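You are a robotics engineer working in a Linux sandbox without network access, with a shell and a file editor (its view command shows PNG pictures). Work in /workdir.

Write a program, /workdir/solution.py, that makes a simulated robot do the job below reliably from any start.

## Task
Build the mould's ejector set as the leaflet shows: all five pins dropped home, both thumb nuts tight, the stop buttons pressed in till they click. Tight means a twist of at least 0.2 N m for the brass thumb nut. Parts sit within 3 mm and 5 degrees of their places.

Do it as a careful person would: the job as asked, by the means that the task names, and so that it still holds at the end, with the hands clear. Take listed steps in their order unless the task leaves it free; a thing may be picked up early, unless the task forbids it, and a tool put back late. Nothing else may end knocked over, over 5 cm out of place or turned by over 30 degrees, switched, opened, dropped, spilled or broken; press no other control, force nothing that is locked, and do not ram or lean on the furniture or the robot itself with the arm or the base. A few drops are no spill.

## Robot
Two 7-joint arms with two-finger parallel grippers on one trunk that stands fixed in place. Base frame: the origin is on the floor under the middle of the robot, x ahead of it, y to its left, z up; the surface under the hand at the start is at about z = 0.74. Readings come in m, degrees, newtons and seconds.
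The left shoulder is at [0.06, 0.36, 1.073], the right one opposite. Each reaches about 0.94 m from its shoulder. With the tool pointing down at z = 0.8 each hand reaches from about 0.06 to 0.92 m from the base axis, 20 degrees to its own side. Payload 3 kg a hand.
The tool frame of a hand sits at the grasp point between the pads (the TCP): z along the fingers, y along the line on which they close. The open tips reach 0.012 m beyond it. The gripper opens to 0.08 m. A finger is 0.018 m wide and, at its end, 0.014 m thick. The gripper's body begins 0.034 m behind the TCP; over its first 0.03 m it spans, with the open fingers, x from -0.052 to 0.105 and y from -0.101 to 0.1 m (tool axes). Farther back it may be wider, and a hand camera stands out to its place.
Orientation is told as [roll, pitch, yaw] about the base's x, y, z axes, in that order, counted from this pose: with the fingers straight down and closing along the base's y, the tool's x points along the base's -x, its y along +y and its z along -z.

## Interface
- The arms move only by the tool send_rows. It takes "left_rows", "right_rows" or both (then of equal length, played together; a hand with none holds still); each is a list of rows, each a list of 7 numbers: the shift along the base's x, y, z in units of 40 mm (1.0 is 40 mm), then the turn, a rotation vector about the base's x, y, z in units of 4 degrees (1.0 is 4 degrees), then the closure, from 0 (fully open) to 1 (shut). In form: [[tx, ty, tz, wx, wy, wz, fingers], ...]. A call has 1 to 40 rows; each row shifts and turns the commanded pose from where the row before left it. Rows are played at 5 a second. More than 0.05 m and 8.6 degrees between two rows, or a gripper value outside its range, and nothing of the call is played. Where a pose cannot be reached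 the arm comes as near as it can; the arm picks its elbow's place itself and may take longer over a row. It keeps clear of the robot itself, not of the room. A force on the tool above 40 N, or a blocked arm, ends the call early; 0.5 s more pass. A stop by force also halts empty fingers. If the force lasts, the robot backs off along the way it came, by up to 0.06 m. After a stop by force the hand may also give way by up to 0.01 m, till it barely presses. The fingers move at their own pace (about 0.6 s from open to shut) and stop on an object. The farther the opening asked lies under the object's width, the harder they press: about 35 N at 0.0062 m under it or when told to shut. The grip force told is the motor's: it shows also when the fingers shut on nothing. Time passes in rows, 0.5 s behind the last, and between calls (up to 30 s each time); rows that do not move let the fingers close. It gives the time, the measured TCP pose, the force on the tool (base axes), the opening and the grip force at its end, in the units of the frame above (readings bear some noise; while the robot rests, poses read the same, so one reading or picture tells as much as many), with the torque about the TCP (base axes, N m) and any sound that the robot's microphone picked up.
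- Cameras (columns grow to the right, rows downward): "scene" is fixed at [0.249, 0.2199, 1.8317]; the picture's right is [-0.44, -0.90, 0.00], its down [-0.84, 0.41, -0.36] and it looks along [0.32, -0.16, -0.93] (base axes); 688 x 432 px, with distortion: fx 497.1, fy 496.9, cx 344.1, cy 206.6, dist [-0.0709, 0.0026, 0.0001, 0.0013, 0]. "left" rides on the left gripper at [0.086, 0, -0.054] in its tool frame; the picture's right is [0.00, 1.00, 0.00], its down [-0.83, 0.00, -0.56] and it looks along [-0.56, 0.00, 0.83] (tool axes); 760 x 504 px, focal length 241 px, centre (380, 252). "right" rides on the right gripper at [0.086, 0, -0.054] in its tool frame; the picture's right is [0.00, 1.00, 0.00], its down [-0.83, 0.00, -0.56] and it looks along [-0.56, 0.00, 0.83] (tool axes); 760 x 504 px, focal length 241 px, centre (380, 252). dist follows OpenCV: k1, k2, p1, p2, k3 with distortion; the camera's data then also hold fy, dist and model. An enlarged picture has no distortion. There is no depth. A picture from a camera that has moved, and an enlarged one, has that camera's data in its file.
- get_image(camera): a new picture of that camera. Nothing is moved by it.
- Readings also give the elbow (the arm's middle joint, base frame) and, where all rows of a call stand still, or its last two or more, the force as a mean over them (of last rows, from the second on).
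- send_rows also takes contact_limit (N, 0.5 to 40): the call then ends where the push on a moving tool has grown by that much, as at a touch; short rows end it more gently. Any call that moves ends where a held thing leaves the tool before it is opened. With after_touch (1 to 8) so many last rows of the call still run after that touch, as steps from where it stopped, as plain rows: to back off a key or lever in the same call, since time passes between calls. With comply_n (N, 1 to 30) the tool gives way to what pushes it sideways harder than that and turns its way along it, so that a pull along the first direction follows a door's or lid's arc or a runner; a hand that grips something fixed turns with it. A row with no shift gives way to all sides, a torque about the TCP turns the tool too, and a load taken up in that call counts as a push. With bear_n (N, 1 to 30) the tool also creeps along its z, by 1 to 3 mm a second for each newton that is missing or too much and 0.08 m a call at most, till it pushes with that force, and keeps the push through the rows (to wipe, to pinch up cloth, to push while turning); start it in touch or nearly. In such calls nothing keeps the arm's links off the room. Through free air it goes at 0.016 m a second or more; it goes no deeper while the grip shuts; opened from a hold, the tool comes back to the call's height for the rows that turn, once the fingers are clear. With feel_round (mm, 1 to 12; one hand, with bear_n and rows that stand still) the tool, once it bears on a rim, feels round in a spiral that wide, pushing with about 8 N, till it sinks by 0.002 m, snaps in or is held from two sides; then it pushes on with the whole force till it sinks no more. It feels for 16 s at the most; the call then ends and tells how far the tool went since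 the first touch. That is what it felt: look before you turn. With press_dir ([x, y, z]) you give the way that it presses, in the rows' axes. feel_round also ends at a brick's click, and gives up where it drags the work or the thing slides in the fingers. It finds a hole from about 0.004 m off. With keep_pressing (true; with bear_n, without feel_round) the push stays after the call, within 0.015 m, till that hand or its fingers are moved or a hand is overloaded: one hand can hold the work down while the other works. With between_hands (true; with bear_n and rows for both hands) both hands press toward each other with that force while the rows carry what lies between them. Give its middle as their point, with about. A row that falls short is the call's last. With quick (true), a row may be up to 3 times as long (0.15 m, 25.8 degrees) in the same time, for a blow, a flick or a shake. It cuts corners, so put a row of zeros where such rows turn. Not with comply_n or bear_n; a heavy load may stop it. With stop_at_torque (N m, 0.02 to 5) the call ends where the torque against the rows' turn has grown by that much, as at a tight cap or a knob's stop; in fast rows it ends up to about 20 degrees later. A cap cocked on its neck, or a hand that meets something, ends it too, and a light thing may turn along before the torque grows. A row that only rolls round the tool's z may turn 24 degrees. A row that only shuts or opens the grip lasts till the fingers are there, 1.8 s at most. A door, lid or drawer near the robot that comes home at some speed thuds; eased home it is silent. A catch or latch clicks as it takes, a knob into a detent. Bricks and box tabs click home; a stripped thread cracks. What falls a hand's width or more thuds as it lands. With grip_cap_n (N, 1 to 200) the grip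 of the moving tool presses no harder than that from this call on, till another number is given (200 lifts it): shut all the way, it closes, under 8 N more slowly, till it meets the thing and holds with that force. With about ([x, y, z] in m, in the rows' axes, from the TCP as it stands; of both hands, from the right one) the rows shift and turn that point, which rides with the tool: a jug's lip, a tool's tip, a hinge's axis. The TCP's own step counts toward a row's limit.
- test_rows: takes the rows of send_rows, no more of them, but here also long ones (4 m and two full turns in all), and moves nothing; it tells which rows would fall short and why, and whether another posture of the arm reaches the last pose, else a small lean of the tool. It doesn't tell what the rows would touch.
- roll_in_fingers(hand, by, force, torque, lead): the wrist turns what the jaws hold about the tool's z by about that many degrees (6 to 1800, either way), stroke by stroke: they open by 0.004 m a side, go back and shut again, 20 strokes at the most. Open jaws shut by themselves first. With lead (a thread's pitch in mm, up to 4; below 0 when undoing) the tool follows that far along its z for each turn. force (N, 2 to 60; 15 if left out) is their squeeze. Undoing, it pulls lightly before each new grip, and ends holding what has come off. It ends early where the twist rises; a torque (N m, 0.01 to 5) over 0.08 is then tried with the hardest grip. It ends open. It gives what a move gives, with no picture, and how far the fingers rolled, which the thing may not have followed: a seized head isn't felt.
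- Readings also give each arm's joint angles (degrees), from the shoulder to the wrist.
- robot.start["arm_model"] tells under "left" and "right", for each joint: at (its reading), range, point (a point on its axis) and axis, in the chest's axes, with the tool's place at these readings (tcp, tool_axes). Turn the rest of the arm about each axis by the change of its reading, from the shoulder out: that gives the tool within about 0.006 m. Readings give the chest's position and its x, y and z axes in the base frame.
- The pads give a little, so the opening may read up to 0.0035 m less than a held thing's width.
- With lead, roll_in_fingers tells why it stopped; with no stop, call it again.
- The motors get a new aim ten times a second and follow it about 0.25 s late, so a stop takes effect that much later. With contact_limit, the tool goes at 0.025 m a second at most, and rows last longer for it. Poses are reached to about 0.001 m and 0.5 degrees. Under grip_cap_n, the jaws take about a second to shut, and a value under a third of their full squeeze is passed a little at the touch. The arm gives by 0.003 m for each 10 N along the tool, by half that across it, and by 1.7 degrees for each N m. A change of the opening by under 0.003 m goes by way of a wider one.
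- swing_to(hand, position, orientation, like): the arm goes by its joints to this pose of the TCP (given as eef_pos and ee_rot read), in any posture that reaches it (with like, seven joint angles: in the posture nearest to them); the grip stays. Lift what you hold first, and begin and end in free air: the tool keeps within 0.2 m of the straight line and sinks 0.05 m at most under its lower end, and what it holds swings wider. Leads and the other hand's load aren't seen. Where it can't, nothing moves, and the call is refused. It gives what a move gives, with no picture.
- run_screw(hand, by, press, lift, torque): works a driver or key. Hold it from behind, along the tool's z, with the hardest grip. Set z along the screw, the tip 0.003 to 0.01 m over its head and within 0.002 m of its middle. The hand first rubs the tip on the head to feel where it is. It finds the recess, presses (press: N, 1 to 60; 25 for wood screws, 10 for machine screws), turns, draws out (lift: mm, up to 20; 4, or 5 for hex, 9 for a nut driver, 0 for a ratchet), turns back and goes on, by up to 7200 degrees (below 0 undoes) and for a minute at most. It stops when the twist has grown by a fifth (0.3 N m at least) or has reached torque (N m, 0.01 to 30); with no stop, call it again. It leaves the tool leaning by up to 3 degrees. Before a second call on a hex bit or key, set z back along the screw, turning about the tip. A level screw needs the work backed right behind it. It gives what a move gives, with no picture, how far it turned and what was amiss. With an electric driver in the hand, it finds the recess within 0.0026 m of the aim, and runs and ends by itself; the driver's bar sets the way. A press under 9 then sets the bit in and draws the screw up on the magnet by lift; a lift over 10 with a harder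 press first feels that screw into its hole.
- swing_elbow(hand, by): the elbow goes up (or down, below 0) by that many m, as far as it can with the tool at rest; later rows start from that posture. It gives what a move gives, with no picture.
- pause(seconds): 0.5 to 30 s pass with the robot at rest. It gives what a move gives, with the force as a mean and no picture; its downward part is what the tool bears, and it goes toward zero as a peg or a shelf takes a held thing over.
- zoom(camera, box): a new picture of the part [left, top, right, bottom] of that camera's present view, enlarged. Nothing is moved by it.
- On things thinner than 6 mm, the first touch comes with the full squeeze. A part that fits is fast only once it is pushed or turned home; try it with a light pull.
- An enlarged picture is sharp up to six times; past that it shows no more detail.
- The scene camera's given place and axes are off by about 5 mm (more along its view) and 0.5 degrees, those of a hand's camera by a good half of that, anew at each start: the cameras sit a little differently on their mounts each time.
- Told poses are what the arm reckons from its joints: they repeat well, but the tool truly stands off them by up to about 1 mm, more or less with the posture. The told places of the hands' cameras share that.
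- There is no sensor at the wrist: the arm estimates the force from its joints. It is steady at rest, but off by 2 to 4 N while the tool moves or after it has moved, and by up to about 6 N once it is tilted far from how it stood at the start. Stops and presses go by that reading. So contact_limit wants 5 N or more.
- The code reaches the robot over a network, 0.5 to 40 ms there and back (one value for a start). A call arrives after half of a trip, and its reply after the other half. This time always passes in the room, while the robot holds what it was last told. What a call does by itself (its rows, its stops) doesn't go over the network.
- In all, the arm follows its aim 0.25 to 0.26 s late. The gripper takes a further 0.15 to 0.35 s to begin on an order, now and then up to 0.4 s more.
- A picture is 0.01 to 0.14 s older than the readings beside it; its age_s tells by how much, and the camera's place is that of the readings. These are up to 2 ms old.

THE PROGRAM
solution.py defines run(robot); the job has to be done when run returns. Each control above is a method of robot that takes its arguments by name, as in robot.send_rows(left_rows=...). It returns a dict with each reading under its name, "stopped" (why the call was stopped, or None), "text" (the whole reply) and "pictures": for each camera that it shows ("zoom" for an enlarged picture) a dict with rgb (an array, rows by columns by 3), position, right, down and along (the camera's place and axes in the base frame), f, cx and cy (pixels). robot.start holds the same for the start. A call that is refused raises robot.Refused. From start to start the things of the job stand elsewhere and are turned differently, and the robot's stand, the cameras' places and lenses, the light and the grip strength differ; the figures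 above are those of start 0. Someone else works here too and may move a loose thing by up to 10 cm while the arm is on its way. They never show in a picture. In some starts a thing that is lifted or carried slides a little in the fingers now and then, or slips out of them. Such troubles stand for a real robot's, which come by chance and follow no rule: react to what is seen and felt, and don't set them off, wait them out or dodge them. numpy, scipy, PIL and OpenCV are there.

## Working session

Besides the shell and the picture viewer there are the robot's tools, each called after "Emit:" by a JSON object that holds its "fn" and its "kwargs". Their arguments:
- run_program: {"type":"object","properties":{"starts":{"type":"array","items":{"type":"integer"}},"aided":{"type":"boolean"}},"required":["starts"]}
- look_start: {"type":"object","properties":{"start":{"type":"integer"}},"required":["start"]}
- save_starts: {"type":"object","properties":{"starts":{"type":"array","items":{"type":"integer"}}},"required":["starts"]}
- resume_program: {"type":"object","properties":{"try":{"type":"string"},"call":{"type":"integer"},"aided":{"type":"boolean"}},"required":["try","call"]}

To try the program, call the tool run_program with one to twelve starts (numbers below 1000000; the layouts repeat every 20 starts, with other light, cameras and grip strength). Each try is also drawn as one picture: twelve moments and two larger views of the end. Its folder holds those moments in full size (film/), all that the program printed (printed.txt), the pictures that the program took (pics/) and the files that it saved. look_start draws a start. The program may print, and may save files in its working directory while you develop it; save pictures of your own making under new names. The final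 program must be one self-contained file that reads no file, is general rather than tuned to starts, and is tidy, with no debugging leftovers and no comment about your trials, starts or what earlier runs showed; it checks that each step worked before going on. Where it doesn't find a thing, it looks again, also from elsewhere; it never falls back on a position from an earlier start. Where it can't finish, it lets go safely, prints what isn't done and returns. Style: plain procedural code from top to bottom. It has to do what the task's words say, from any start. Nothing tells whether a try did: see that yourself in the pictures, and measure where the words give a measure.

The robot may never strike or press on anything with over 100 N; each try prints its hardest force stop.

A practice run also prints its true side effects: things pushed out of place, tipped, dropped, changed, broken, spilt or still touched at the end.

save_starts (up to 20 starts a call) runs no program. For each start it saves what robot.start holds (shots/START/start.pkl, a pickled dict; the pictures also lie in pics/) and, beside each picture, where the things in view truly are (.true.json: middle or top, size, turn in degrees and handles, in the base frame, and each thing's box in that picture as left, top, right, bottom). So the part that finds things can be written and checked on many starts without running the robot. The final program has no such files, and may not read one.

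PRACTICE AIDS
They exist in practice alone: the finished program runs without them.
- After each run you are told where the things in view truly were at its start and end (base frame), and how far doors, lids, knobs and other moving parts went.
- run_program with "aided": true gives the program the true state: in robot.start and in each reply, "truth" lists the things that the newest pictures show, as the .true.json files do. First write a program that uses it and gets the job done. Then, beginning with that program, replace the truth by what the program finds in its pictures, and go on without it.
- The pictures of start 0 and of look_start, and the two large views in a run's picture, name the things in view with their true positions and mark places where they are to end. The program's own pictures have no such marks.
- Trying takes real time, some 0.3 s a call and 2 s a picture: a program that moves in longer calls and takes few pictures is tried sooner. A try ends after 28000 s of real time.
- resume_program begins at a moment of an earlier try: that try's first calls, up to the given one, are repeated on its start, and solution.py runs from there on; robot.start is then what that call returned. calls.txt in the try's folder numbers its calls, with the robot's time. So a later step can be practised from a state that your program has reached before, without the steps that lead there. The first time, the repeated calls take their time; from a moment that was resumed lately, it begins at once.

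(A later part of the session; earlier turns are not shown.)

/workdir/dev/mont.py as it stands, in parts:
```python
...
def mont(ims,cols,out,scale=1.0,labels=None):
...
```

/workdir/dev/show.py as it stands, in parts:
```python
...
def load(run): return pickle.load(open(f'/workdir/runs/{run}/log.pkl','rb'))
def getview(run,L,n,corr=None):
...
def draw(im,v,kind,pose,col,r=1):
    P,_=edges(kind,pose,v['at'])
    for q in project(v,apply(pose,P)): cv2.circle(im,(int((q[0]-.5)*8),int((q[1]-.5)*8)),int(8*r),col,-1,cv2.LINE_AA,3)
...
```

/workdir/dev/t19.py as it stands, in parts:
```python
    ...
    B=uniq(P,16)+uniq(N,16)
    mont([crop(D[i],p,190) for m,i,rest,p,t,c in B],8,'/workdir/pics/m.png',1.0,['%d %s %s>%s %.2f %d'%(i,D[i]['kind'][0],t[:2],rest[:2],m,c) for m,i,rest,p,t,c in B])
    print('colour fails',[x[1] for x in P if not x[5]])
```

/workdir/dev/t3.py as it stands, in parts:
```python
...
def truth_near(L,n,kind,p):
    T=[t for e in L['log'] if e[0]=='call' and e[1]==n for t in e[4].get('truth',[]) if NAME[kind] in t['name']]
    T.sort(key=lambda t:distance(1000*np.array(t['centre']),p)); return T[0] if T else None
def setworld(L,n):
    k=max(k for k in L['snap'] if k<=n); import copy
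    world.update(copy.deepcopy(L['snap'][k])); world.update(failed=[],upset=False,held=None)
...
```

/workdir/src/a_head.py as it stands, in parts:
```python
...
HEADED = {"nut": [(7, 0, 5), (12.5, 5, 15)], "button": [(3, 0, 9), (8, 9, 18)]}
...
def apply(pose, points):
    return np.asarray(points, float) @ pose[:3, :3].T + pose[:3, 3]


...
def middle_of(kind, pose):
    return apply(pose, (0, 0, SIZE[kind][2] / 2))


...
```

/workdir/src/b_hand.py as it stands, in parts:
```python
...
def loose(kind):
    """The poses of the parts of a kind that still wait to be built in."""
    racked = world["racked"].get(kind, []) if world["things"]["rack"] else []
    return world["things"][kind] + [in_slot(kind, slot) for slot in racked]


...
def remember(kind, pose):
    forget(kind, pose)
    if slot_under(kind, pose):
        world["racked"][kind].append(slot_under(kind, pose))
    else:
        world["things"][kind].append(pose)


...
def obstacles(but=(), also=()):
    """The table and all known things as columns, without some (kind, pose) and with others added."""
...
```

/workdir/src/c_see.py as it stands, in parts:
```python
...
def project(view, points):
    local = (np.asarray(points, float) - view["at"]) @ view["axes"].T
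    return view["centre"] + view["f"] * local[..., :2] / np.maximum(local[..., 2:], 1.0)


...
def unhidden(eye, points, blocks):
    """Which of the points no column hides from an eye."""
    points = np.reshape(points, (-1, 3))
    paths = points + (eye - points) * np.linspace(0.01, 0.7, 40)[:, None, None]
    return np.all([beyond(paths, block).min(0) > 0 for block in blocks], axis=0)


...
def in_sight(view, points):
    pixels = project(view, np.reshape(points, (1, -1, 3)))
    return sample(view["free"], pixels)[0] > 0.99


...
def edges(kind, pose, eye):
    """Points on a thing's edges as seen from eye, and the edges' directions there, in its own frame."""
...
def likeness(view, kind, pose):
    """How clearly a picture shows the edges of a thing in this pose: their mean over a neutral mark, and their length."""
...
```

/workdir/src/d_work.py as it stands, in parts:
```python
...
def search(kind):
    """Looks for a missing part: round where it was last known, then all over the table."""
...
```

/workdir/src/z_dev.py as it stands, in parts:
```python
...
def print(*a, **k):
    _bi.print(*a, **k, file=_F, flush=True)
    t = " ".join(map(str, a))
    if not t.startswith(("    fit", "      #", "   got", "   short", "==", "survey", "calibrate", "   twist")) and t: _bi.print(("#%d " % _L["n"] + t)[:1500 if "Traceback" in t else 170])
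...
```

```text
#134    search #134 nut [ 354. -266.  836.]
#138    found #138 [('upright', array([ 651., -303.,  748.])), ('upright', array([ 325., -297.,  748.]))]
#150 DROP nut [ 325. -298.  782.] [ 410. -205.  890.]
#150 Trying again: dropped
#150    search #150 nut [ 368. -252.  836.]
#154    found #154 [('upright', array([ 651., -303.,  748.])), ('upright', array([ 362., -261.,  748.]))]
#256 DROP nut [585. 134. 782.] [529.  23. 898.]
#256 Trying again: dropped
#256    search #256 nut [557.  78. 840.]
#259    found #259 [('upright', array([572., 108., 748.]))]
#270 DROP nut [571. 109. 782.] [487. -60. 907.]
#270 Trying again: dropped
#270    search #270 nut [529.  24. 844.]
#273    found #273 [('upright', array([495., -45., 874.]))]
#354 DROP button [ 498. -379.  820.] [ 498. -368.  909.]
#354 Trying again: dropped
#354    search #354 button [ 498. -374.  864.]
#358    found #358 [('upright', array([ 494., -324.,  780.])), ('upright', array([ 499., -378.,  780.]))]
#369 DROP button [ 499. -379.  819.] [ 486. -162.  902.]
#369 Trying again: dropped
#369    search #369 button [ 492. -271.  861.]
#377    found #377 [('lying', array([ 559., -309.,  788.])), ('upright', array([ 494., -323.,  780.]))]
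#382 TROUBLE there is no room to take the button
#394 DROP button [ 495. -324.  821.] [497. -46. 926.]
#394 Trying again: dropped
#396 TROUBLE there is no room to take the button
#397 calls 397 cpu 123 built 6

start 8: the program ran to its end; ended at 1269 s after 626 calls; force stops 0; side effects: none; picture: runs/033_start8/film.png
truly, at the start (base frame, m): mould core plate middle [0.63, 0.035, 0.803], turned -100.0 degrees; ejector pin middle [0.615, -0.163, 0.79], turned -83.0 degrees; ejector pin middle [0.621, -0.212, 0.79], turned -83.0 degrees; ejector pin middle [0.627, -0.262, 0.79], turned -83.0 degrees; ejector pin middle [0.634, -0.311, 0.79], turned -83.0 degrees; bronze sprue pin middle [0.567, -0.184, 0.79], turned -83.0 degrees; die spring middle [0.465, -0.328, 0.755], turned 69.0 degrees; spacer rail middle [0.649, 0.299, 0.771], turned -62.0 degrees; die spring middle [0.471, -0.124, 0.755], turned 157.0 degrees; spacer rail middle [0.515, 0.469, 0.771], turned 179.0 degrees; red retainer plate middle [0.449, 0.198, 0.757], turned 52.0 degrees; green back plate middle [0.489, 0.358, 0.746], turned 162.0 degrees; brass thumb nut middle [0.39, 0.006, 0.747], turned -116.0 degrees; black stop button middle [0.575, -0.248, 0.78], turned -83.0 degrees; brass thumb nut middle [0.696, -0.212, 0.747], turned -160.0 degrees; black stop button middle [0.582, -0.303, 0.78], turned -83.0 degrees
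truly, at the end (base frame, m): mould core plate middle [0.63, 0.035, 0.803], turned -100.0 degrees; ejector pin middle [0.614, -0.162, 0.79], turned -77.0 degrees; ejector pin middle [0.621, -0.211, 0.79], turned -81.0 degrees; ejector pin middle [0.628, -0.262, 0.79], turned -83.0 degrees; ejector pin middle [0.634, -0.313, 0.79], turned -83.0 degrees; bronze sprue pin middle [0.566, -0.184, 0.79], turned -75.0 degrees; spacer rail middle [0.649, 0.299, 0.771], turned -62.0 degrees; die spring middle [0.618, -0.034, 0.828], turned 156.0 degrees; spacer rail middle [0.515, 0.469, 0.771], turned 179.0 degrees; red retainer plate middle [0.63, 0.035, 0.86], turned 79.0 degrees; green back plate middle [0.63, 0.035, 0.861], turned 79.0 degrees; brass thumb nut middle [0.625, 0.009, 0.874], turned -144.0 degrees; black stop button middle [0.607, -0.016, 0.749], turned 91.0 degrees; brass thumb nut middle [0.668, 0.076, 0.826], turned 112.0 degrees; black stop button middle [0.6, -0.033, 0.867], turned 118.0 degrees
88.])), ('upright', array([ 576., -248.,  780.]))]
#320    search #320 button [ 600. -450.  748.]
#324    found #324 [('lying', array([ 601., -446.,  748.])), ('upright', array([ 576., -248.,  780.]))]
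#340 Trying again: the right hand did not get to its place
#351    search #351 button [ 601. -446.  748.]
#355    found #355 [('lying', array([ 601., -447.,  748.])), ('upright', array([ 576., -248.,  780.]))]
#371 Trying again: the right hand did not get to its place
#382    search #382 button [ 601. -447.  748.]
#386    found #386 [('lying', array([ 601., -447.,  748.])), ('upright', array([ 576., -248.,  780.]))]
#407 CHECK FAILED button
#430 DROP button [ 576. -249.  821.] [622. -56. 926.]
#430 Trying again: dropped
#430    search #430 button [ 599. -152.  873.]
#439    found #439 [('leaning', array([603., -36., 874.]))]
#442 Trying again: the button is not where it was
#442    search #442 button [603. -36. 874.]
#456    found #456 [('leaning', array([601., -34., 874.]))]
#461 Trying again: the button is not where it was
#461    search #461 button [601. -34. 874.]
#478    found #478 [('leaning', array([602., -38., 874.]))]
#480 Trying again: the button is not where it was
#480    search #480 button [602. -38. 874.]
#493    found #493 [('leaning', array([601., -34., 874.]))]
#495 Trying again: the button is not where it was
#495    search #495 button [601. -34. 874.]
#513    found #513 [('leaning', array([602., -37., 874.]))]
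#516 Trying again: the button is not where it was
#516    search #516 button [602. -37. 874.]
#529    found #529 [('leaning', array([601., -33., 874.]))]
#532 Trying again: the button is not where it was
#532    search #532 button [601. -33. 874.]
#551    found #551 [('leaning', array([602., -37., 874.]))]
#554 Trying again: the button is not where it was
#554    search #554 button [602. -37. 874.]
#569    found #569 [('leaning', array([601., -34., 874.]))]
#574 Trying again: the button is not where it was
#574    search #574 button [601. -34. 874.]
#588    found #588 [('leaning', array([601., -33., 874.]))]
#591 Trying again: the button is not where it was
#591    search #591 button [601. -33. 874.]
#604    found #604 [('leaning', array([601., -33., 874.]))]
#607 Trying again: the button is not where it was
#607    search #607 button [601. -33. 874.]
#621    found #621 [('leaning', array([601., -34., 874.]))]
#625 Trying again: the button is not where it was
#625 TROUBLE the button could not be put in
#626 calls 626 cpu 409 built 6

start 9: the program ran to its end; ended at 1119 s after 565 calls; force stops 0; side effects: none; picture: runs/033_start9/film.png
truly, at the start (base frame, m): mould core plate middle [0.299, -0.041, 0.803], turned -95.0 degrees; ejector pin middle [0.563, -0.198, 0.79], turned -101.0 degrees; ejector pin middle [0.554, -0.247, 0.79], turned -101.0 degrees; ejector pin middle [0.544, -0.296, 0.79], turned -101.0 degrees; ejector pin middle [0.534, -0.345, 0.79], turned -101.0 degrees; bronze sprue pin middle [0.512, -0.203, 0.79], turned -101.0 degrees; die spring middle [0.547, -0.445, 0.755], turned -134.0 degrees; spacer rail middle [0.531, 0.338, 0.771], turned 51.0 degrees; die spring middle [0.458, -0.055, 0.755], turned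 125.0 degrees; spacer rail middle [0.491, 0.503, 0.771], turned 167.0 degrees; red retainer plate middle [0.488, 0.156, 0.757], turned -140.0 degrees; green back plate middle [0.337, 0.272, 0.746], turned 73.0 degrees; brass thumb nut middle [0.544, 0.025, 0.747], turned 4.0 degrees; black stop button middle [0.499, -0.267, 0.78], turned -101.0 degrees; brass thumb nut middle [0.385, -0.211, 0.747], turned 15.0 degrees; black stop button middle [0.488, -0.321, 0.78], turned -101.0 degrees
truly, at the end (base frame, m): mould core plate middle [0.299, -0.041, 0.803], turned -95.0 degrees; ejector pin middle [0.563, -0.198, 0.79], turned -101.0 degrees; ejector pin middle [0.554, -0.247, 0.79], turned -101.0 degrees; ejector pin middle [0.544, -0.296, 0.79], turned -101.0 degrees; ejector pin middle [0.534, -0.345, 0.79], turned -101.0 degrees; bronze sprue pin middle [0.512, -0.203, 0.79], turned -101.0 degrees; die spring middle [0.293, -0.11, 0.828], turned -121.0 degrees; spacer rail middle [0.531, 0.338, 0.771], turned 51.0 degrees; die spring middle [0.304, 0.029, 0.828], turned 140.0 degrees; spacer rail middle [0.491, 0.503, 0.771], turned 167.0 degrees; red retainer plate middle [0.299, -0.041, 0.86], turned -95.0 degrees; green back plate middle [0.299, -0.041, 0.861], turned 85.0 degrees; brass thumb nut middle [0.298, -0.016, 0.881], turned -24.0 degrees; black stop button middle [0.321, 0.03, 0.867], turned 170.0 degrees; brass thumb nut middle [0.297, -0.068, 0.874], turned -13.0 degrees; black stop button middle [0.458, -0.307, 0.749], turned 130.0 degrees
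. -307.  749.]
#380    found #380 [('on_head', array([ 458., -307.,  749.])), ('upright', array([ 500., -267.,  780.]))]
#385 Trying again: the button is not where it was
#385    search #385 button [ 458. -307.  749.]
#389    found #389 [('on_head', array([ 458., -307.,  749.])), ('upright', array([ 500., -267.,  780.]))]
#394 Trying again: the button is not where it was
#394    search #394 button [ 458. -307.  749.]
#398    found #398 [('on_head', array([ 458., -307.,  749.])), ('upright', array([ 500., -267.,  780.]))]
#403 Trying again: the button is not where it was
#403    search #403 button [ 458. -307.  749.]
#407    found #407 [('on_head', array([ 458., -307.,  749.])), ('upright', array([ 500., -267.,  780.]))]
#412 Trying again: the button is not where it was
#412    search #412 button [ 458. -306.  749.]
#424    found #424 [('on_head', array([ 458., -306.,  749.])), ('upright', array([ 500., -267.,  780.]))]
#429 Trying again: the button is not where it was
#429    search #429 button [ 458. -307.  749.]
#433    found #433 [('on_head', array([ 457., -307.,  749.])), ('upright', array([ 499., -267.,  780.]))]
#438 Trying again: the button is not where it was
#438    search #438 button [ 458. -307.  749.]
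#442    found #442 [('on_head', array([ 458., -307.,  749.])), ('upright', array([ 499., -267.,  780.]))]
#447 Trying again: the button is not where it was
#447    search #447 button [ 459. -307.  749.]
#459    found #459 [('on_head', array([ 458., -307.,  749.])), ('upright', array([ 500., -267.,  780.]))]
#464 Trying again: the button is not where it was
#464    search #464 button [ 458. -307.  749.]
#468    found #468 [('on_head', array([ 458., -307.,  749.])), ('upright', array([ 500., -267.,  780.]))]
#473 Trying again: the button is not where it was
#473 TROUBLE the button could not be put in
#484 DROP button [ 499. -266.  822.] [ 429. -147.  880.]
#484 Trying again: dropped
#484    search #484 button [ 464. -207.  851.]
#488    found #488 [('on_head', array([ 457., -308.,  749.]))]
#493 Trying again: the button is not where it was
#493    search #493 button [ 458. -307.  749.]
#497    found #497 [('leaning', array([ 454., -179.,  747.]))]
#501 Trying again: the button is not where it was
#521    search #521 button [ 420. -450.  747.]
#525    found #525 [('lying', array([ 420., -454.,  748.])), ('on_head', array([ 458., -306.,  749.]))]
#530 Trying again: the button is not where it was
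#552 CHECK FAILED button
#565 calls 565 cpu 406 built 6

start 10: the program ran to its end; ended at 1017 s after 578 calls; force stops 0; side effects: none; picture: runs/033_start10/film.png
truly, at the start (base frame, m): mould core plate middle [0.571, 0.097, 0.803], turned 2.0 degrees; ejector pin middle [0.587, -0.176, 0.79], turned -90.0 degrees; ejector pin middle [0.587, -0.226, 0.79], turned -90.0 degrees; ejector pin middle [0.587, -0.276, 0.79], turned -90.0 degrees; ejector pin middle [0.587, -0.326, 0.79], turned -90.0 degrees; bronze sprue pin middle [0.537, -0.191, 0.79], turned -90.0 degrees; die spring middle [0.451, -0.272, 0.755], turned 32.0 degrees; spacer rail middle [0.462, 0.307, 0.771], turned -110.0 degrees; die spring middle [0.66, -0.131, 0.755], turned -136.0 degrees; spacer rail middle [0.448, 0.473, 0.771], turned 11.0 degrees; red retainer plate middle [0.661, 0.232, 0.757], turned 15.0 degrees; green back plate middle [0.669, 0.396, 0.746], turned 138.0 degrees; brass thumb nut middle [0.395, -0.118, 0.747], turned 73.0 degrees; black stop button middle [0.537, -0.256, 0.78], turned -90.0 degrees; brass thumb nut middle [0.376, -0.456, 0.747], turned -112.0 degrees; black stop button middle [0.537, -0.311, 0.78], turned -90.0 degrees
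truly, at the end (base frame, m): mould core plate middle [0.569, 0.098, 0.803], turned 2.0 degrees; ejector pin middle [0.587, -0.176, 0.79], turned -90.0 degrees; ejector pin middle [0.587, -0.226, 0.79], turned -90.0 degrees; ejector pin middle [0.587, -0.276, 0.79], turned -90.0 degrees; ejector pin middle [0.587, -0.326, 0.79], turned -90.0 degrees; bronze sprue pin middle [0.537, -0.191, 0.79], turned -90.0 degrees; die spring middle [0.5, 0.096, 0.828], turned 34.0 degrees; spacer rail middle [0.462, 0.307, 0.771], turned -110.0 degrees; die spring middle [0.64, 0.102, 0.828], turned -133.0 degrees; spacer rail middle [0.448, 0.473, 0.771], turned 11.0 degrees; red retainer plate middle [0.57, 0.098, 0.86], turned 2.0 degrees; green back plate middle [0.57, 0.098, 0.861], turned -178.0 degrees; brass thumb nut middle [0.543, 0.097, 0.874], turned -115.0 degrees; black stop button middle [0.707, -0.407, 0.748], turned -131.0 degrees; black stop button middle [0.643, 0.084, 0.867], turned 14.0 degrees; pin block middle [0.563, -0.251, 0.76], turned -90.0 degrees
 [('on_head', array([579.,  46., 820.]))]
#301    search #301 nut [420. -75. 754.]
#305    found #305 [('lying', array([418., -73., 752.]))]
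#393 DROP button [ 537. -311.  819.] [ 564. -212.  885.]
#393 Trying again: dropped
#393    search #393 button [ 550. -261.  852.]
#397    found #397 [('upright', array([ 538., -256.,  780.])), ('upright', array([ 538., -311.,  780.]))]
#408 DROP button [ 537. -310.  820.] [ 573. -179.  887.]
#408 Trying again: dropped
#408    search #408 button [ 555. -244.  854.]
#412    found #412 [('upright', array([ 552., -259.,  789.])), ('upright', array([ 538., -256.,  780.]))]
#440 DROP button [ 536. -256.  820.] [ 526. -164.  911.]
#440 Trying again: dropped
#440    search #440 button [ 531. -210.  866.]
#443    found #443 [('upright', array([ 538., -256.,  780.]))]
#456 DROP button [ 537. -257.  820.] [ 522. -115.  910.]
#456 Trying again: dropped
#456    search #456 button [ 529. -186.  865.]
#463    found #463 [('on_head', array([ 454., -177.,  749.]))]
#478    search #478 button [ 705. -405.  750.]
#483    found #483 [('lying', array([ 708., -407.,  748.]))]
#489 Trying again: the button is not where it was
#489    search #489 button [ 707. -407.  748.]
#494    found #494 [('lying', array([ 708., -408.,  748.]))]
#500 Trying again: the button is not where it was
#500    search #500 button [ 707. -407.  748.]
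#505    found #505 [('lying', array([ 708., -408.,  748.]))]
#511 Trying again: the button is not where it was
#511    search #511 button [ 707. -407.  748.]
#516    found #516 [('lying', array([ 708., -408.,  748.]))]
#522 Trying again: the button is not where it was
#522    search #522 button [ 707. -407.  748.]
#527    found #527 [('lying', array([ 708., -408.,  748.]))]
#533 Trying again: the button is not where it was
#533    search #533 button [ 707. -407.  748.]
#538    found #538 [('lying', array([ 708., -407.,  748.]))]
#544 Trying again: the button is not where it was
#544    search #544 button [ 707. -408.  748.]
#549    found #549 [('lying', array([ 707., -408.,  748.]))]
#555 Trying again: the button is not where it was
#555    search #555 button [ 707. -407.  748.]
#560    found #560 [('lying', array([ 708., -408.,  748.]))]
#566 Trying again: the button is not where it was
#566    search #566 button [ 707. -407.  748.]
#571    found #571 [('lying', array([ 708., -407.,  748.]))]
#577 Trying again: the button is not where it was
#577 TROUBLE the button could not be put in
#578 calls 578 cpu 215 built 7

start 11: the program ran to its end; ended at 765 s after 435 calls; force stops 0; side effects: none; picture: runs/033_start11/film.png
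truly, at the start (base frame, m): mould core plate middle [0.612, -0.031, 0.803], turned -171.0 degrees; ejector pin middle [0.572, -0.235, 0.79], turned -90.0 degrees; ejector pin middle [0.572, -0.285, 0.79], turned -90.0 degrees; ejector pin middle [0.573, -0.335, 0.79], turned -90.0 degrees; ejector pin middle [0.573, -0.385, 0.79], turned -90.0 degrees; bronze sprue pin middle [0.522, -0.25, 0.79], turned -90.0 degrees; die spring middle [0.41, 0.044, 0.755], turned 102.0 degrees; spacer rail middle [0.472, 0.448, 0.771], turned 61.0 degrees; die spring middle [0.792, -0.3, 0.755], turned -91.0 degrees; spacer rail middle [0.702, 0.189, 0.771], turned 97.0 degrees; red retainer plate middle [0.455, 0.207, 0.757], turned 6.0 degrees; green back plate middle [0.525, 0.312, 0.746], turned -11.0 degrees; brass thumb nut middle [0.47, 0.117, 0.747], turned 64.0 degrees; black stop button middle [0.523, -0.315, 0.78], turned -90.0 degrees; brass thumb nut middle [0.441, -0.128, 0.747], turned 57.0 degrees; black stop button middle [0.523, -0.37, 0.78], turned -90.0 degrees
truly, at the end (base frame, m): mould core plate middle [0.612, -0.031, 0.803], turned -171.0 degrees; ejector pin middle [0.572, -0.235, 0.79], turned -90.0 degrees; ejector pin middle [0.572, -0.285, 0.79], turned -90.0 degrees; ejector pin middle [0.573, -0.335, 0.79], turned -90.0 degrees; ejector pin middle [0.573, -0.385, 0.79], turned -90.0 degrees; bronze sprue pin middle [0.522, -0.25, 0.79], turned -90.0 degrees; die spring middle [0.544, -0.042, 0.828], turned 101.0 degrees; spacer rail middle [0.472, 0.448, 0.771], turned 61.0 degrees; die spring middle [0.682, -0.02, 0.828], turned -110.0 degrees; spacer rail middle [0.702, 0.189, 0.771], turned 97.0 degrees; red retainer plate middle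 [0.612, -0.031, 0.86], turned 9.0 degrees; green back plate middle [0.612, -0.031, 0.861], turned 9.0 degrees; brass thumb nut middle [0.639, -0.027, 0.874], turned 45.0 degrees; black stop button middle [0.537, -0.026, 0.867], turned 9.0 degrees; brass thumb nut middle [0.585, -0.035, 0.874], turned 29.0 degrees; black stop button middle [0.573, -0.32, 0.788], turned -124.0 degrees
907.]
#136 Trying again: dropped
#136    search #136 nut [514. -82. 844.]
#140    found #140 [('upright', array([506.,  68., 748.])), ('upright', array([543., -64., 874.]))]
#227 DROP nut [506.  66. 783.] [506.  66. 903.]
#227 Trying again: dropped
#227    search #227 nut [506.  66. 843.]
#230    found #230 [('upright', array([507.,  66., 748.]))]
#241 DROP nut [508.  65. 784.] [639. -27. 912.]
#241 Trying again: dropped
#241    search #241 nut [574.  19. 848.]
#244    found #244 [('upright', array([627., -18., 874.]))]
#334 DROP button [ 523. -370.  819.] [ 530. -232.  909.]
#334 Trying again: dropped
#334    search #334 button [ 526. -301.  864.]
#338    found #338 [('upright', array([ 525., -356.,  789.])), ('upright', array([ 523., -315.,  780.]))]
#349 DROP button [ 526. -355.  828.] [ 532. -190.  919.]
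#349 Trying again: dropped
#349    search #349 button [ 529. -272.  873.]
#357    found #357 [('lying', array([ 573., -320.,  788.])), ('upright', array([ 524., -315.,  780.]))]
#380 Trying again: the button is not where it was
#380    search #380 button [ 573. -320.  788.]
#383    found #383 [('lying', array([ 573., -320.,  788.]))]
#386 Trying again: the button is not where it was
#386    search #386 button [ 573. -320.  788.]
#389    found #389 [('lying', array([ 573., -319.,  788.]))]
#392 Trying again: the button is not where it was
#392    search #392 button [ 573. -319.  788.]
#395    found #395 [('lying', array([ 573., -319.,  788.]))]
#398 Trying again: the button is not where it was
#398    search #398 button [ 573. -319.  788.]
#401    found #401 [('lying', array([ 573., -320.,  788.]))]
#404 Trying again: the button is not where it was
#404    search #404 button [ 573. -320.  788.]
#407    found #407 [('lying', array([ 573., -320.,  788.]))]
#410 Trying again: the button is not where it was
#410    search #410 button [ 573. -320.  788.]
#413    found #413 [('lying', array([ 573., -320.,  788.]))]
#416 Trying again: the button is not where it was
#416    search #416 button [ 573. -320.  788.]
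#419    found #419 [('lying', array([ 573., -319.,  788.]))]
#422 Trying again: the button is not where it was
#422    search #422 button [ 573. -319.  788.]
#425    found #425 [('lying', array([ 573., -320.,  788.]))]
#428 Trying again: the button is not where it was
#428    search #428 button [ 573. -320.  788.]
#431    found #431 [('lying', array([ 573., -320.,  788.]))]
#434 TROUBLE there is no room to take the button
#435 calls 435 cpu 206 built 7
```

```bash
cd /workdir; cat > dev/why.py <<'E'
"""lists the failed confirms: run, call, kind, what was fitted"""
import sys,re,glob
for f in sorted(glob.glob('/workdir/runs/%s/detail.txt'%sys.argv[1])):
    L=open(f).read().split('\n'); seen=set()
    for i,l in enumerate(L):
        if 'is not where it was' in l:
            j=max(k for k in range(i) if ' refine ' in L[k]); n=re.search(r'#(\d+)',L[j]).group(1)
            fit=L[j-1]; pos=re.search(r'share \S+ \[(.*?)\]',fit)
            key=tuple(round(float(x)/15) for x in pos.group(1).split()) if pos else None
            if key in seen: continue
            seen.add(key); hover=any('got plan' in x for x in L[j-6:j])
            print(f.split('/')[-2][4:],n,'hover' if hover else 'inspect',fit.strip()[8:100],'|',L[i-1].strip()[8:110])
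E
python3 dev/why.py '033_*' | sed 's/np.float64//g; s/array//g'
```

```text
start0 244 inspect  nut [-0.32 -1.57  0.  ] [0. 0. 0.] share 0.97 [604.1  94.9 740. ] 0.1s |  examine nut []
start0 382 inspect  button [-0.96  0.08  0.  ] [ 0.    0.   -0.66] share 0.64 [596.2 -80.6 741.8] 0.1s |  examine button [('upright', ([ 528., -179.,  780.]), (1.0))]
start1 237 inspect  nut [-0.18  3.57  0.  ] [0. 0. 0.] share 0.35 [ 416.  -151.4  740. ] 0.1s |  examine nut [('lying', ([ 417., -155.,  752.]), (1.0))]
start1 342 hover  button [0.99 0.14 0.  ] [0. 0. 0.] share 0.79 [ 556.4 -146.2  740. ] 0.1s |  examine button []
start10 53 hover  #50 spring right rest upright [ 451. -272.  755.] cost 4 | examine spring []
start10 488 hover  button [-0.2   0.18  0.  ] [ 0.    0.   -0.34] share 0.86 [ 714.1 -412.6  748. ] 0.1s |  examine button []
start11 377 inspect  button [-0.41  0.35  0.  ] [ 0.    0.   -0.04] share 0.79 [ 565.3 -314.7  788. ] 0.1s |  examine button []
start2 428 hover  button [-0.4   0.42  0.  ] [0.   0.   0.18] share 0.87 [ 507.7 -139.6  748. ] 0.1s |  examine button []
start3 493 hover  button [-1.62 -0.26  0.  ] [ 0.    0.   -0.03] share 0.87 [816.7 -46.7 758. ] 0.1s |  examine button []
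start3 543 inspect  button [2.98 0.07 0.  ] [ 0.    0.   -1.61] share 0.40 [ 702.3 -352.1  781.8] 0.2s |  examine button [('upright', ([ 691., -347.,  780.]), (1.0)), ('on_head', ([ 538.,
start3 576 hover  button [-0.73  0.34  0.  ] [0. 0. 0.] share 0.80 [ 539.8 -269.6  758. ] 0.1s |  examine button []
start3 638 hover  button [-0.8  -0.21  0.  ] [ 0.    0.   -0.97] share 0.78 [ 578.7 -293.9  748. ] 0.1s |  examine button []
start4 329 hover  button [0. 0. 0.] [0. 0. 0.] share 0.00 [ 561.2 -288.2  798. ] 0.1s |  examine button [('upright', ([ 569., -246.,  780.]), (1.0))]
start4 418 inspect  button [0. 0. 0.] [0. 0. 0.] share 0.00 [500.7 -60.9 885. ] 0.1s |  examine button [('upright', ([ 570., -245.,  780.]), (1.0))]
start4 473 hover  button [2.6  2.79 0.  ] [0. 0. 0.] share 0.49 [505.1 -55.6 867. ] 0.1s |  examine button []
start5 493 inspect  button [0. 0. 0.] [0. 0. 0.] share 0.00 [557.6  38.6 885. ] 0.1s |  examine button []
start5 637 inspect  button [0. 0. 0.] [0. 0. 0.] share 0.00 [453.7 146.1 885. ] 0.1s |  examine button []
start6 33 hover  #30 spring right rest upright [ 394. -243.  755.] cost 4 | examine spring []
start6 250 inspect  nut [-1.13  0.43  0.  ] [0. 0. 0.] share 0.35 [ 477.7 -291.3  740. ] 0.2s |  examine nut []
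start8 441 inspect  button [-5.85  5.01  0.  ] [0.   0.   1.19] share 0.34 [592.5 -24.9 868.8] 0.1s |  examine button []
start8 458 inspect  button [-1.71  0.84  0.  ] [ 0.    0.   -0.27] share 0.49 [592.2 -31.7 868.8] 0.2s |  examine button []
start9 218 inspect  nut [0.28 0.8  0.  ] [0. 0. 0.] share 0.65 [336.9 -53.  813. ] 0.2s |  examine nut []
start9 358 hover  button [ 0.55 -0.07  0.  ] [ 0.  0. -0.] share 0.72 [ 458.5 -306.6  758. ] 0.1s |  examine button []
start9 499 inspect  button [ 0.85 -1.81  0.  ] [ 0.    0.   -5.28] share 0.40 [ 460.6 -185.6  741.8] 0.2s |  examine button [('leaning', ([ 449., -173.,  747.]), (0.839))]
```

```bash
cd /workdir/dev; cat > t27.py <<'E'
from t3 import *
cs=[a.split(':') for a in sys.argv[1:]]; ims=[];lab=[]
for run,n in cs:
    run=run.replace('s','_start'); n=int(n); L=load(run); setworld(L,n); v=getview(run,L,n)
    e=[e for e in L['log'] if e[0]=='fit' and e[1]==n and e[2] in HEADED][0]; kind=e[2]; p=e[7]; remember(kind,e[3])
    pts=apply(p,edges(kind,p,v['at'])[0]); sh=unhidden(v['at'],pts,obstacles(but=[(kind,o) for o in loose(kind)]))
    lk=likeness(v,kind,p)[0]
    print(run,n,'likeness %.2f'%lk,'unhidden %.2f'%sh.mean(),'sight %.2f'%in_sight(v,pts).mean(),'px/mm %.1f'%(v['f']/np.linalg.norm(p[:3,3]-v['at'])),'zoom %.1f'%(v['f']/241),(truth_near(L,n,kind,p[:,3]) or {}).get('tilt'))
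    im=(255*(np.clip(v['rgb'],0,255)/255)**0.65).astype(np.uint8); draw(im,v,kind,p,(0,255,255),1.0)
    q=project(v,middle_of(kind,p)); r=int(26*v['f']/np.linalg.norm(p[:3,3]-v['at']))
    ims.append(cv2.resize(cv2.getRectSubPix(im,(2*r,2*r),(float(q[0]),float(q[1]))),(300,300),interpolation=cv2.INTER_AREA)); lab.append('%s %d %.2f'%(run[9:],n,lk))
mont(ims,5,'/workdir/pics/m.png',1.0,lab)
E
OMP_NUM_THREADS=1 python3 t27.py 033s0:244 033s0:382 033s1:237 033s1:342 033s10:488 033s11:377 033s2:428 033s3:493 033s3:576 033s3:638 033s4:329 033s6:250 033s9:218 033s9:358 033s9:499
```

```text
033_start0 244 likeness 0.18 unhidden 0.34 sight 1.00 px/mm 1.2 zoom 1.4 0
033_start0 382 likeness 0.22 unhidden 0.83 sight 1.00 px/mm 1.2 zoom 1.3 57
033_start1 237 likeness 0.07 unhidden 1.00 sight 1.00 px/mm 1.1 zoom 1.3 90
033_start1 342 likeness 0.15 unhidden 1.00 sight 1.00 px/mm 9.9 zoom 5.5 0
033_start10 488 likeness 0.23 unhidden 1.00 sight 1.00 px/mm 10.6 zoom 6.0 90
033_start11 377 likeness 0.24 unhidden 0.73 sight 1.00 px/mm 1.3 zoom 1.3 90
033_start2 428 likeness 0.24 unhidden 1.00 sight 1.00 px/mm 10.9 zoom 6.0 90
033_start3 493 likeness 0.22 unhidden 1.00 sight 1.00 px/mm 11.3 zoom 5.2 None
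033_start3 576 likeness 0.20 unhidden 1.00 sight 1.00 px/mm 10.3 zoom 5.4 None
033_start3 638 likeness 0.23 unhidden 1.00 sight 1.00 px/mm 10.2 zoom 5.4 None
033_start4 329 likeness -0.28 unhidden 1.00 sight 1.00 px/mm 10.5 zoom 5.8 180
033_start6 250 likeness 0.18 unhidden 1.00 sight 1.00 px/mm 1.1 zoom 1.3 64
033_start9 218 likeness 0.18 unhidden 0.52 sight 1.00 px/mm 1.5 zoom 1.3 0
033_start9 358 likeness 0.12 unhidden 1.00 sight 1.00 px/mm 10.9 zoom 5.5 180
033_start9 499 likeness 0.05 unhidden 1.00 sight 1.00 px/mm 1.2 zoom 1.3 66
```

View /workdir/pics/m.png

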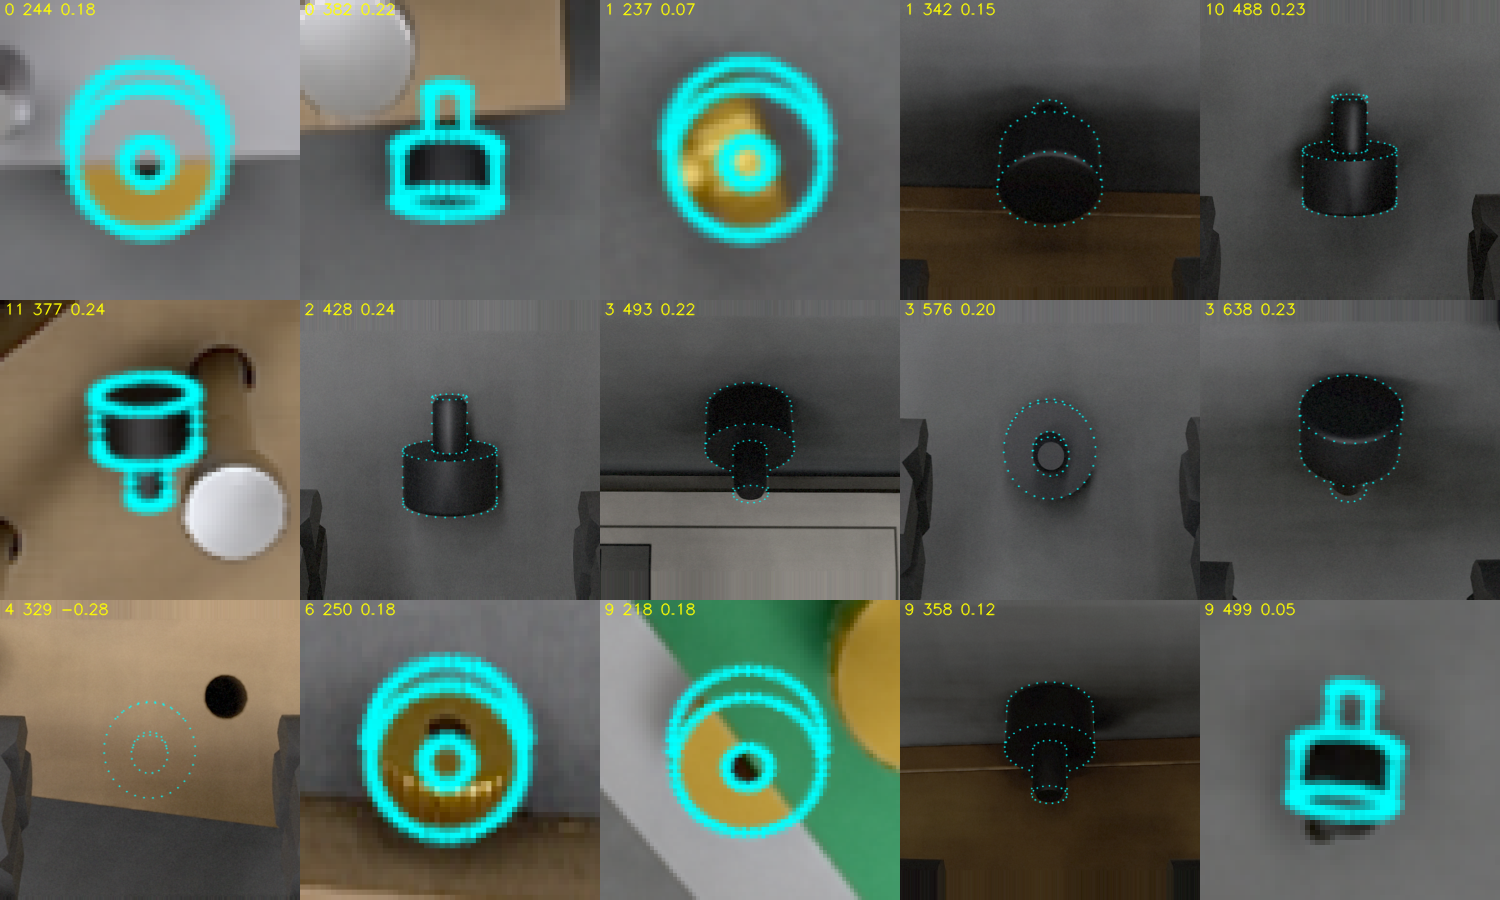

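```bash
cd /workdir; f() { awk -v a=$2 -v b=$3 '{ if (match($0,/#[0-9]+/)) n=substr($0,RSTART+1,RLENGTH-1)+0; if (n>=a && n<=b) print }' runs/$1/detail.txt | grep -v -E "fit #[0-9]+ (rack|identify|green|examine)" | sed 's/np.float64//g; s/array//g' | cut -c1-210; }; declare -f f > dev/f.sh; echo s3; f 033_start3 375 440; echo s8; f 033_start8 324 407; grep -h "over 40\|force" runs/033_start{0,3}/detail.txt | cut -c1-250 | head
```

```text
s3
   found #375 [('on_head', ([436., -30., 748.]))]
      #376 send_rows stops so far: 1, the hardest at 40 N
    fit #377 nut [-1.9   0.34  0.  ] [0.   0.   0.02] share 0.51 [434.5 -29.6 755. ] 0.2s
   got plan #377 nut right rest on_head [434. -30. 748.] cost 21 aside
      #379 send_rows stops so far: 1, the hardest at 40 N
    fit #380 nut [ 0.7  -0.66  0.  ] [0.   0.   0.03] share 0.90 [435.2 -30.3 755. ] 0.1s
      #381 send_rows stops so far: 1, the hardest at 40 N
      #382 send_rows stops so far: 1, the hardest at 40 N
      #383 send_rows stops so far: 1, the hardest at 40 N
      #384 send_rows stops so far: 1, the hardest at 40 N
   got #384 right [435.9 -26.8 781.3  89.9  52.   -0.4] w 24.1
      #386 send_rows stops so far: 1, the hardest at 40 N
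      #387 send_rows stops so far: 1, the hardest at 40 N
      #388 send_rows stops so far: 1, the hardest at 40 N
      #389 send_rows stops so far: 1, the hardest at 40 N
      #390 send_rows stops so far: 1, the hardest at 40 N
      #391 send_rows stops so far: 1, the hardest at 40 N
      #392 send_rows stops so far: 1, the hardest at 40 N
      #393 send_rows stops so far: 1, the hardest at 40 N | stopped in row 6 (right hand): the force on the tool changed by as much as was asked; the commanded pose now lies on the row's line, as far along as t
   short -0.1 True [-1.7, -0.2, 0.8]
      #394 send_rows stops so far: 1, the hardest at 40 N
      #395 send_rows stops so far: 1, the hardest at 40 N
   search #395 nut [435. -30. 748.]
      #396 send_rows stops so far: 1, the hardest at 40 N
   found #398 [('on_head', ([437., -30., 748.]))]
      #399 send_rows stops so far: 1, the hardest at 40 N
    fit #400 nut [-1.97  0.18  0.  ] [0.   0.   0.02] share 0.52 [435.  -29.7 755. ] 0.1s
   got plan #400 nut right rest on_head [435. -30. 748.] cost 21 aside
      #402 send_rows stops so far: 1, the hardest at 40 N
    fit #403 nut [ 0.75 -1.02 -0.  ] [0.   0.   0.03] share 0.94 [435.7 -30.7 755. ] 0.1s
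      #404 send_rows stops so far: 1, the hardest at 40 N
      #405 send_rows stops so far: 1, the hardest at 40 N
      #406 send_rows stops so far: 1, the hardest at 40 N
      #407 send_rows stops so far: 1, the hardest at 40 N
   got #407 right [436.1 -26.3 780.7  90.   51.7  -0.1] w 23.8
      #409 send_rows stops so far: 1, the hardest at 40 N
      #410 send_rows stops so far: 1, the hardest at 40 N
      #411 send_rows stops so far: 1, the hardest at 40 N | stopped in row 6 (right hand): the force on the tool changed by as much as was asked; the commanded pose now lies on the row's line, as far along as t
   short 0.0 True [-0.7, -0.1, 0.5]
      #412 send_rows stops so far: 1, the hardest at 40 N
      #413 send_rows stops so far: 1, the hardest at 40 N
   search #413 nut [435. -30. 748.]
      #414 send_rows stops so far: 1, the hardest at 40 N
   found #416 [('on_head', ([436., -30., 748.]))]
      #417 send_rows stops so far: 1, the hardest at 40 N
    fit #418 nut [-1.07  0.69  0.  ] [0.   0.   0.04] share 0.55 [435.3 -29.1 755. ] 0.1s
   got plan #418 nut right rest on_head [435. -29. 748.] cost 21 aside
      #420 send_rows stops so far: 1, the hardest at 40 N
    fit #421 nut [ 0.26 -1.07 -0.  ] [0.   0.   0.01] share 0.99 [435.5 -30.1 755. ] 0.1s
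      #422 send_rows stops so far: 1, the hardest at 40 N
      #423 send_rows stops so far: 1, the hardest at 40 N
      #424 send_rows stops so far: 1, the hardest at 40 N
      #425 send_rows stops so far: 1, the hardest at 40 N
   got #425 right [436.  -25.7 781.3  90.   52.2   0. ] w 23.5
      #427 send_rows stops so far: 1, the hardest at 40 N
      #428 send_rows stops so far: 1, the hardest at 40 N
      #429 send_rows stops so far: 1, the hardest at 40 N
      #430 send_rows stops so far: 1, the hardest at 40 N
      #431 send_rows stops so far: 1, the hardest at 40 N
      #432 send_rows stops so far: 1, the hardest at 40 N
      #433 send_rows stops so far: 1, the hardest at 40 N | stopped in row 6 (right hand): the force on the tool changed by as much as was asked; the commanded pose now lies on the row's line, as far along as t
   short 0.2 True [-1.9, -0.3, 0.8]
      #434 send_rows stops so far: 1, the hardest at 40 N
      #435 send_rows stops so far: 1, the hardest at 40 N
   search #435 nut [435. -30. 748.]
      #436 send_rows stops so far: 1, the hardest at 40 N
   found #438 [('on_head', ([436., -29., 748.]))]
      #439 send_rows stops so far: 1, the hardest at 40 N
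    fit #440 nut [-1.76  0.02  0.  ] [0.   0.   0.05] share 0.55 [434.1 -29.4 755. ] 0.2s
   got plan #440 nut right rest on_head [434. -29. 748.] cost 21 aside
s8
   found #324 [('lying', ([ 601., -446.,  748.])), ('upright', ([ 576., -248.,  780.]))]
    fit #326 button [-0.07 -0.18  0.  ] [ 0.    0.   -0.33] share 0.63 [ 598.9 -455.2  748. ] 0.1s
    fit #326 refine button None
    fit #326 button [0. 0. 0.] [0. 0. 0.] share 0.00 [ 576.2 -248.1  771. ] 0.1s
   got plan #327 button right rest lying [ 601. -447.  748.] cost 47 
    fit #330 button [0.28 0.17 0.  ] [ 0.    0.   -0.15] share 0.84 [ 599.2 -455.2  748. ] 0.1s
   got #335 right [ 604.2 -437.4  781.4   75.9   35.    -0.1] w 14.8
Trying again: the right hand did not get to its place
   short -0.9 False [-0.6, -1.3, 3.4]
   search #351 button [ 601. -446.  748.]
    fit #353 button [-0.79  0.62  0.  ] [0. 0. 0.] share 0.80 [ 575.4 -247.5  771. ] 0.1s
   found #355 [('lying', ([ 601., -447.,  748.])), ('upright', ([ 576., -248.,  780.]))]
    fit #357 button [ 0.02 -0.56  0.  ] [ 0.    0.   -0.15] share 0.61 [ 599.  -456.2  748. ] 0.1s
    fit #357 refine button None
    fit #357 button [0. 0. 0.] [0. 0. 0.] share 0.00 [ 576.2 -248.1  771. ] 0.1s
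   got plan #358 button right rest lying [ 601. -448.  748.] cost 71 
    fit #361 button [0.09 0.54 0.  ] [ 0.    0.   -0.14] share 0.82 [ 599.2 -455.8  748. ] 0.1s
   got #366 right [ 604.  -437.6  780.9   76.4   34.8    0.4] w 14.6
Trying again: the right hand did not get to its place
   short 0.1 False [-1.1, -2.9, 5.2]
   search #382 button [ 601. -447.  748.]
    fit #384 button [-0.93 -0.09  0.  ] [0. 0. 0.] share 0.67 [ 575.3 -248.2  771. ] 0.1s
   found #386 [('lying', ([ 601., -447.,  748.])), ('upright', ([ 576., -248.,  780.]))]
    fit #388 button [-0.39 -0.44  0.  ] [ 0.    0.   -1.75] share 0.64 [ 598.6 -456.2  748. ] 0.2s
    fit #388 refine button None
    fit #388 button [0. 0. 0.] [0. 0. 0.] share 0.00 [ 576.2 -248.1  771. ] 0.1s
   got plan #390 button right rest lying [ 601. -448.  748.] cost 97 
    fit #393 button [ 0.25 -0.01  0.  ] [ 0.    0.   -0.04] share 0.83 [ 599.1 -456.4  748. ] 0.1s
   got #397 right [ 602.8 -437.7  781.2   76.8   35.     0.1] w 14.6
   short -0.9 True [0.1, -3.2, 1.5]
CHECK FAILED button
      #446 send_rows stops so far: 1, the hardest at 40 N | stopped in row 2 (right hand): the force on the tool passed its limit at 40 N (the readings are from after the stop); the commanded pose is now the measured one
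      #453 send_rows stops so far: 1, the hardest at 40 N | stopped in row 14 (right hand): the force on the tool changed by as much as was asked; the commanded pose now lies on the row's line, as far along as the tool got
      #477 send_rows stops so far: 1, the hardest at 40 N | stopped in row 6 (right hand): the force on the tool changed by as much as was asked; the commanded pose now lies on the row's line, as far along as the tool got
      #507 send_rows stops so far: 1, the hardest at 40 N | stopped in row 5 (left hand): the force on the tool changed by as much as was asked; the commanded pose now lies on the row's line, as far along as the tool got
      #514 send_rows heard: snap | stops so far: 1, the hardest at 40 N | stopped in row 17 (left hand): the force on the tool changed by as much as was asked; the commanded pose now lies on the row's line, as far along as the tool got
      #247 send_rows stops so far: 1, the hardest at 40 N | stopped in row 2 (right hand): the force on the tool passed its limit at 40 N (the readings are from after the stop); the commanded pose is now the measured one
      #248 send_rows stops so far: 1, the hardest at 40 N | stopped in row 3 (right hand): the force on the tool changed by as much as was asked; the commanded pose now lies on the row's line, as far along as the tool got
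      #265 send_rows stops so far: 1, the hardest at 40 N | stopped in row 6 (right hand): the force on the tool changed by as much as was asked; the commanded pose now lies on the row's line, as far along as the tool got
      #295 send_rows stops so far: 1, the hardest at 40 N | stopped in row 6 (right hand): the force on the tool changed by as much as was asked; the commanded pose now lies on the row's line, as far along as the tool got
      #314 send_rows stops so far: 1, the hardest at 40 N | stopped in row 6 (right hand): the force on the tool changed by as much as was asked; the commanded pose now lies on the row's line, as far along as the tool got
```

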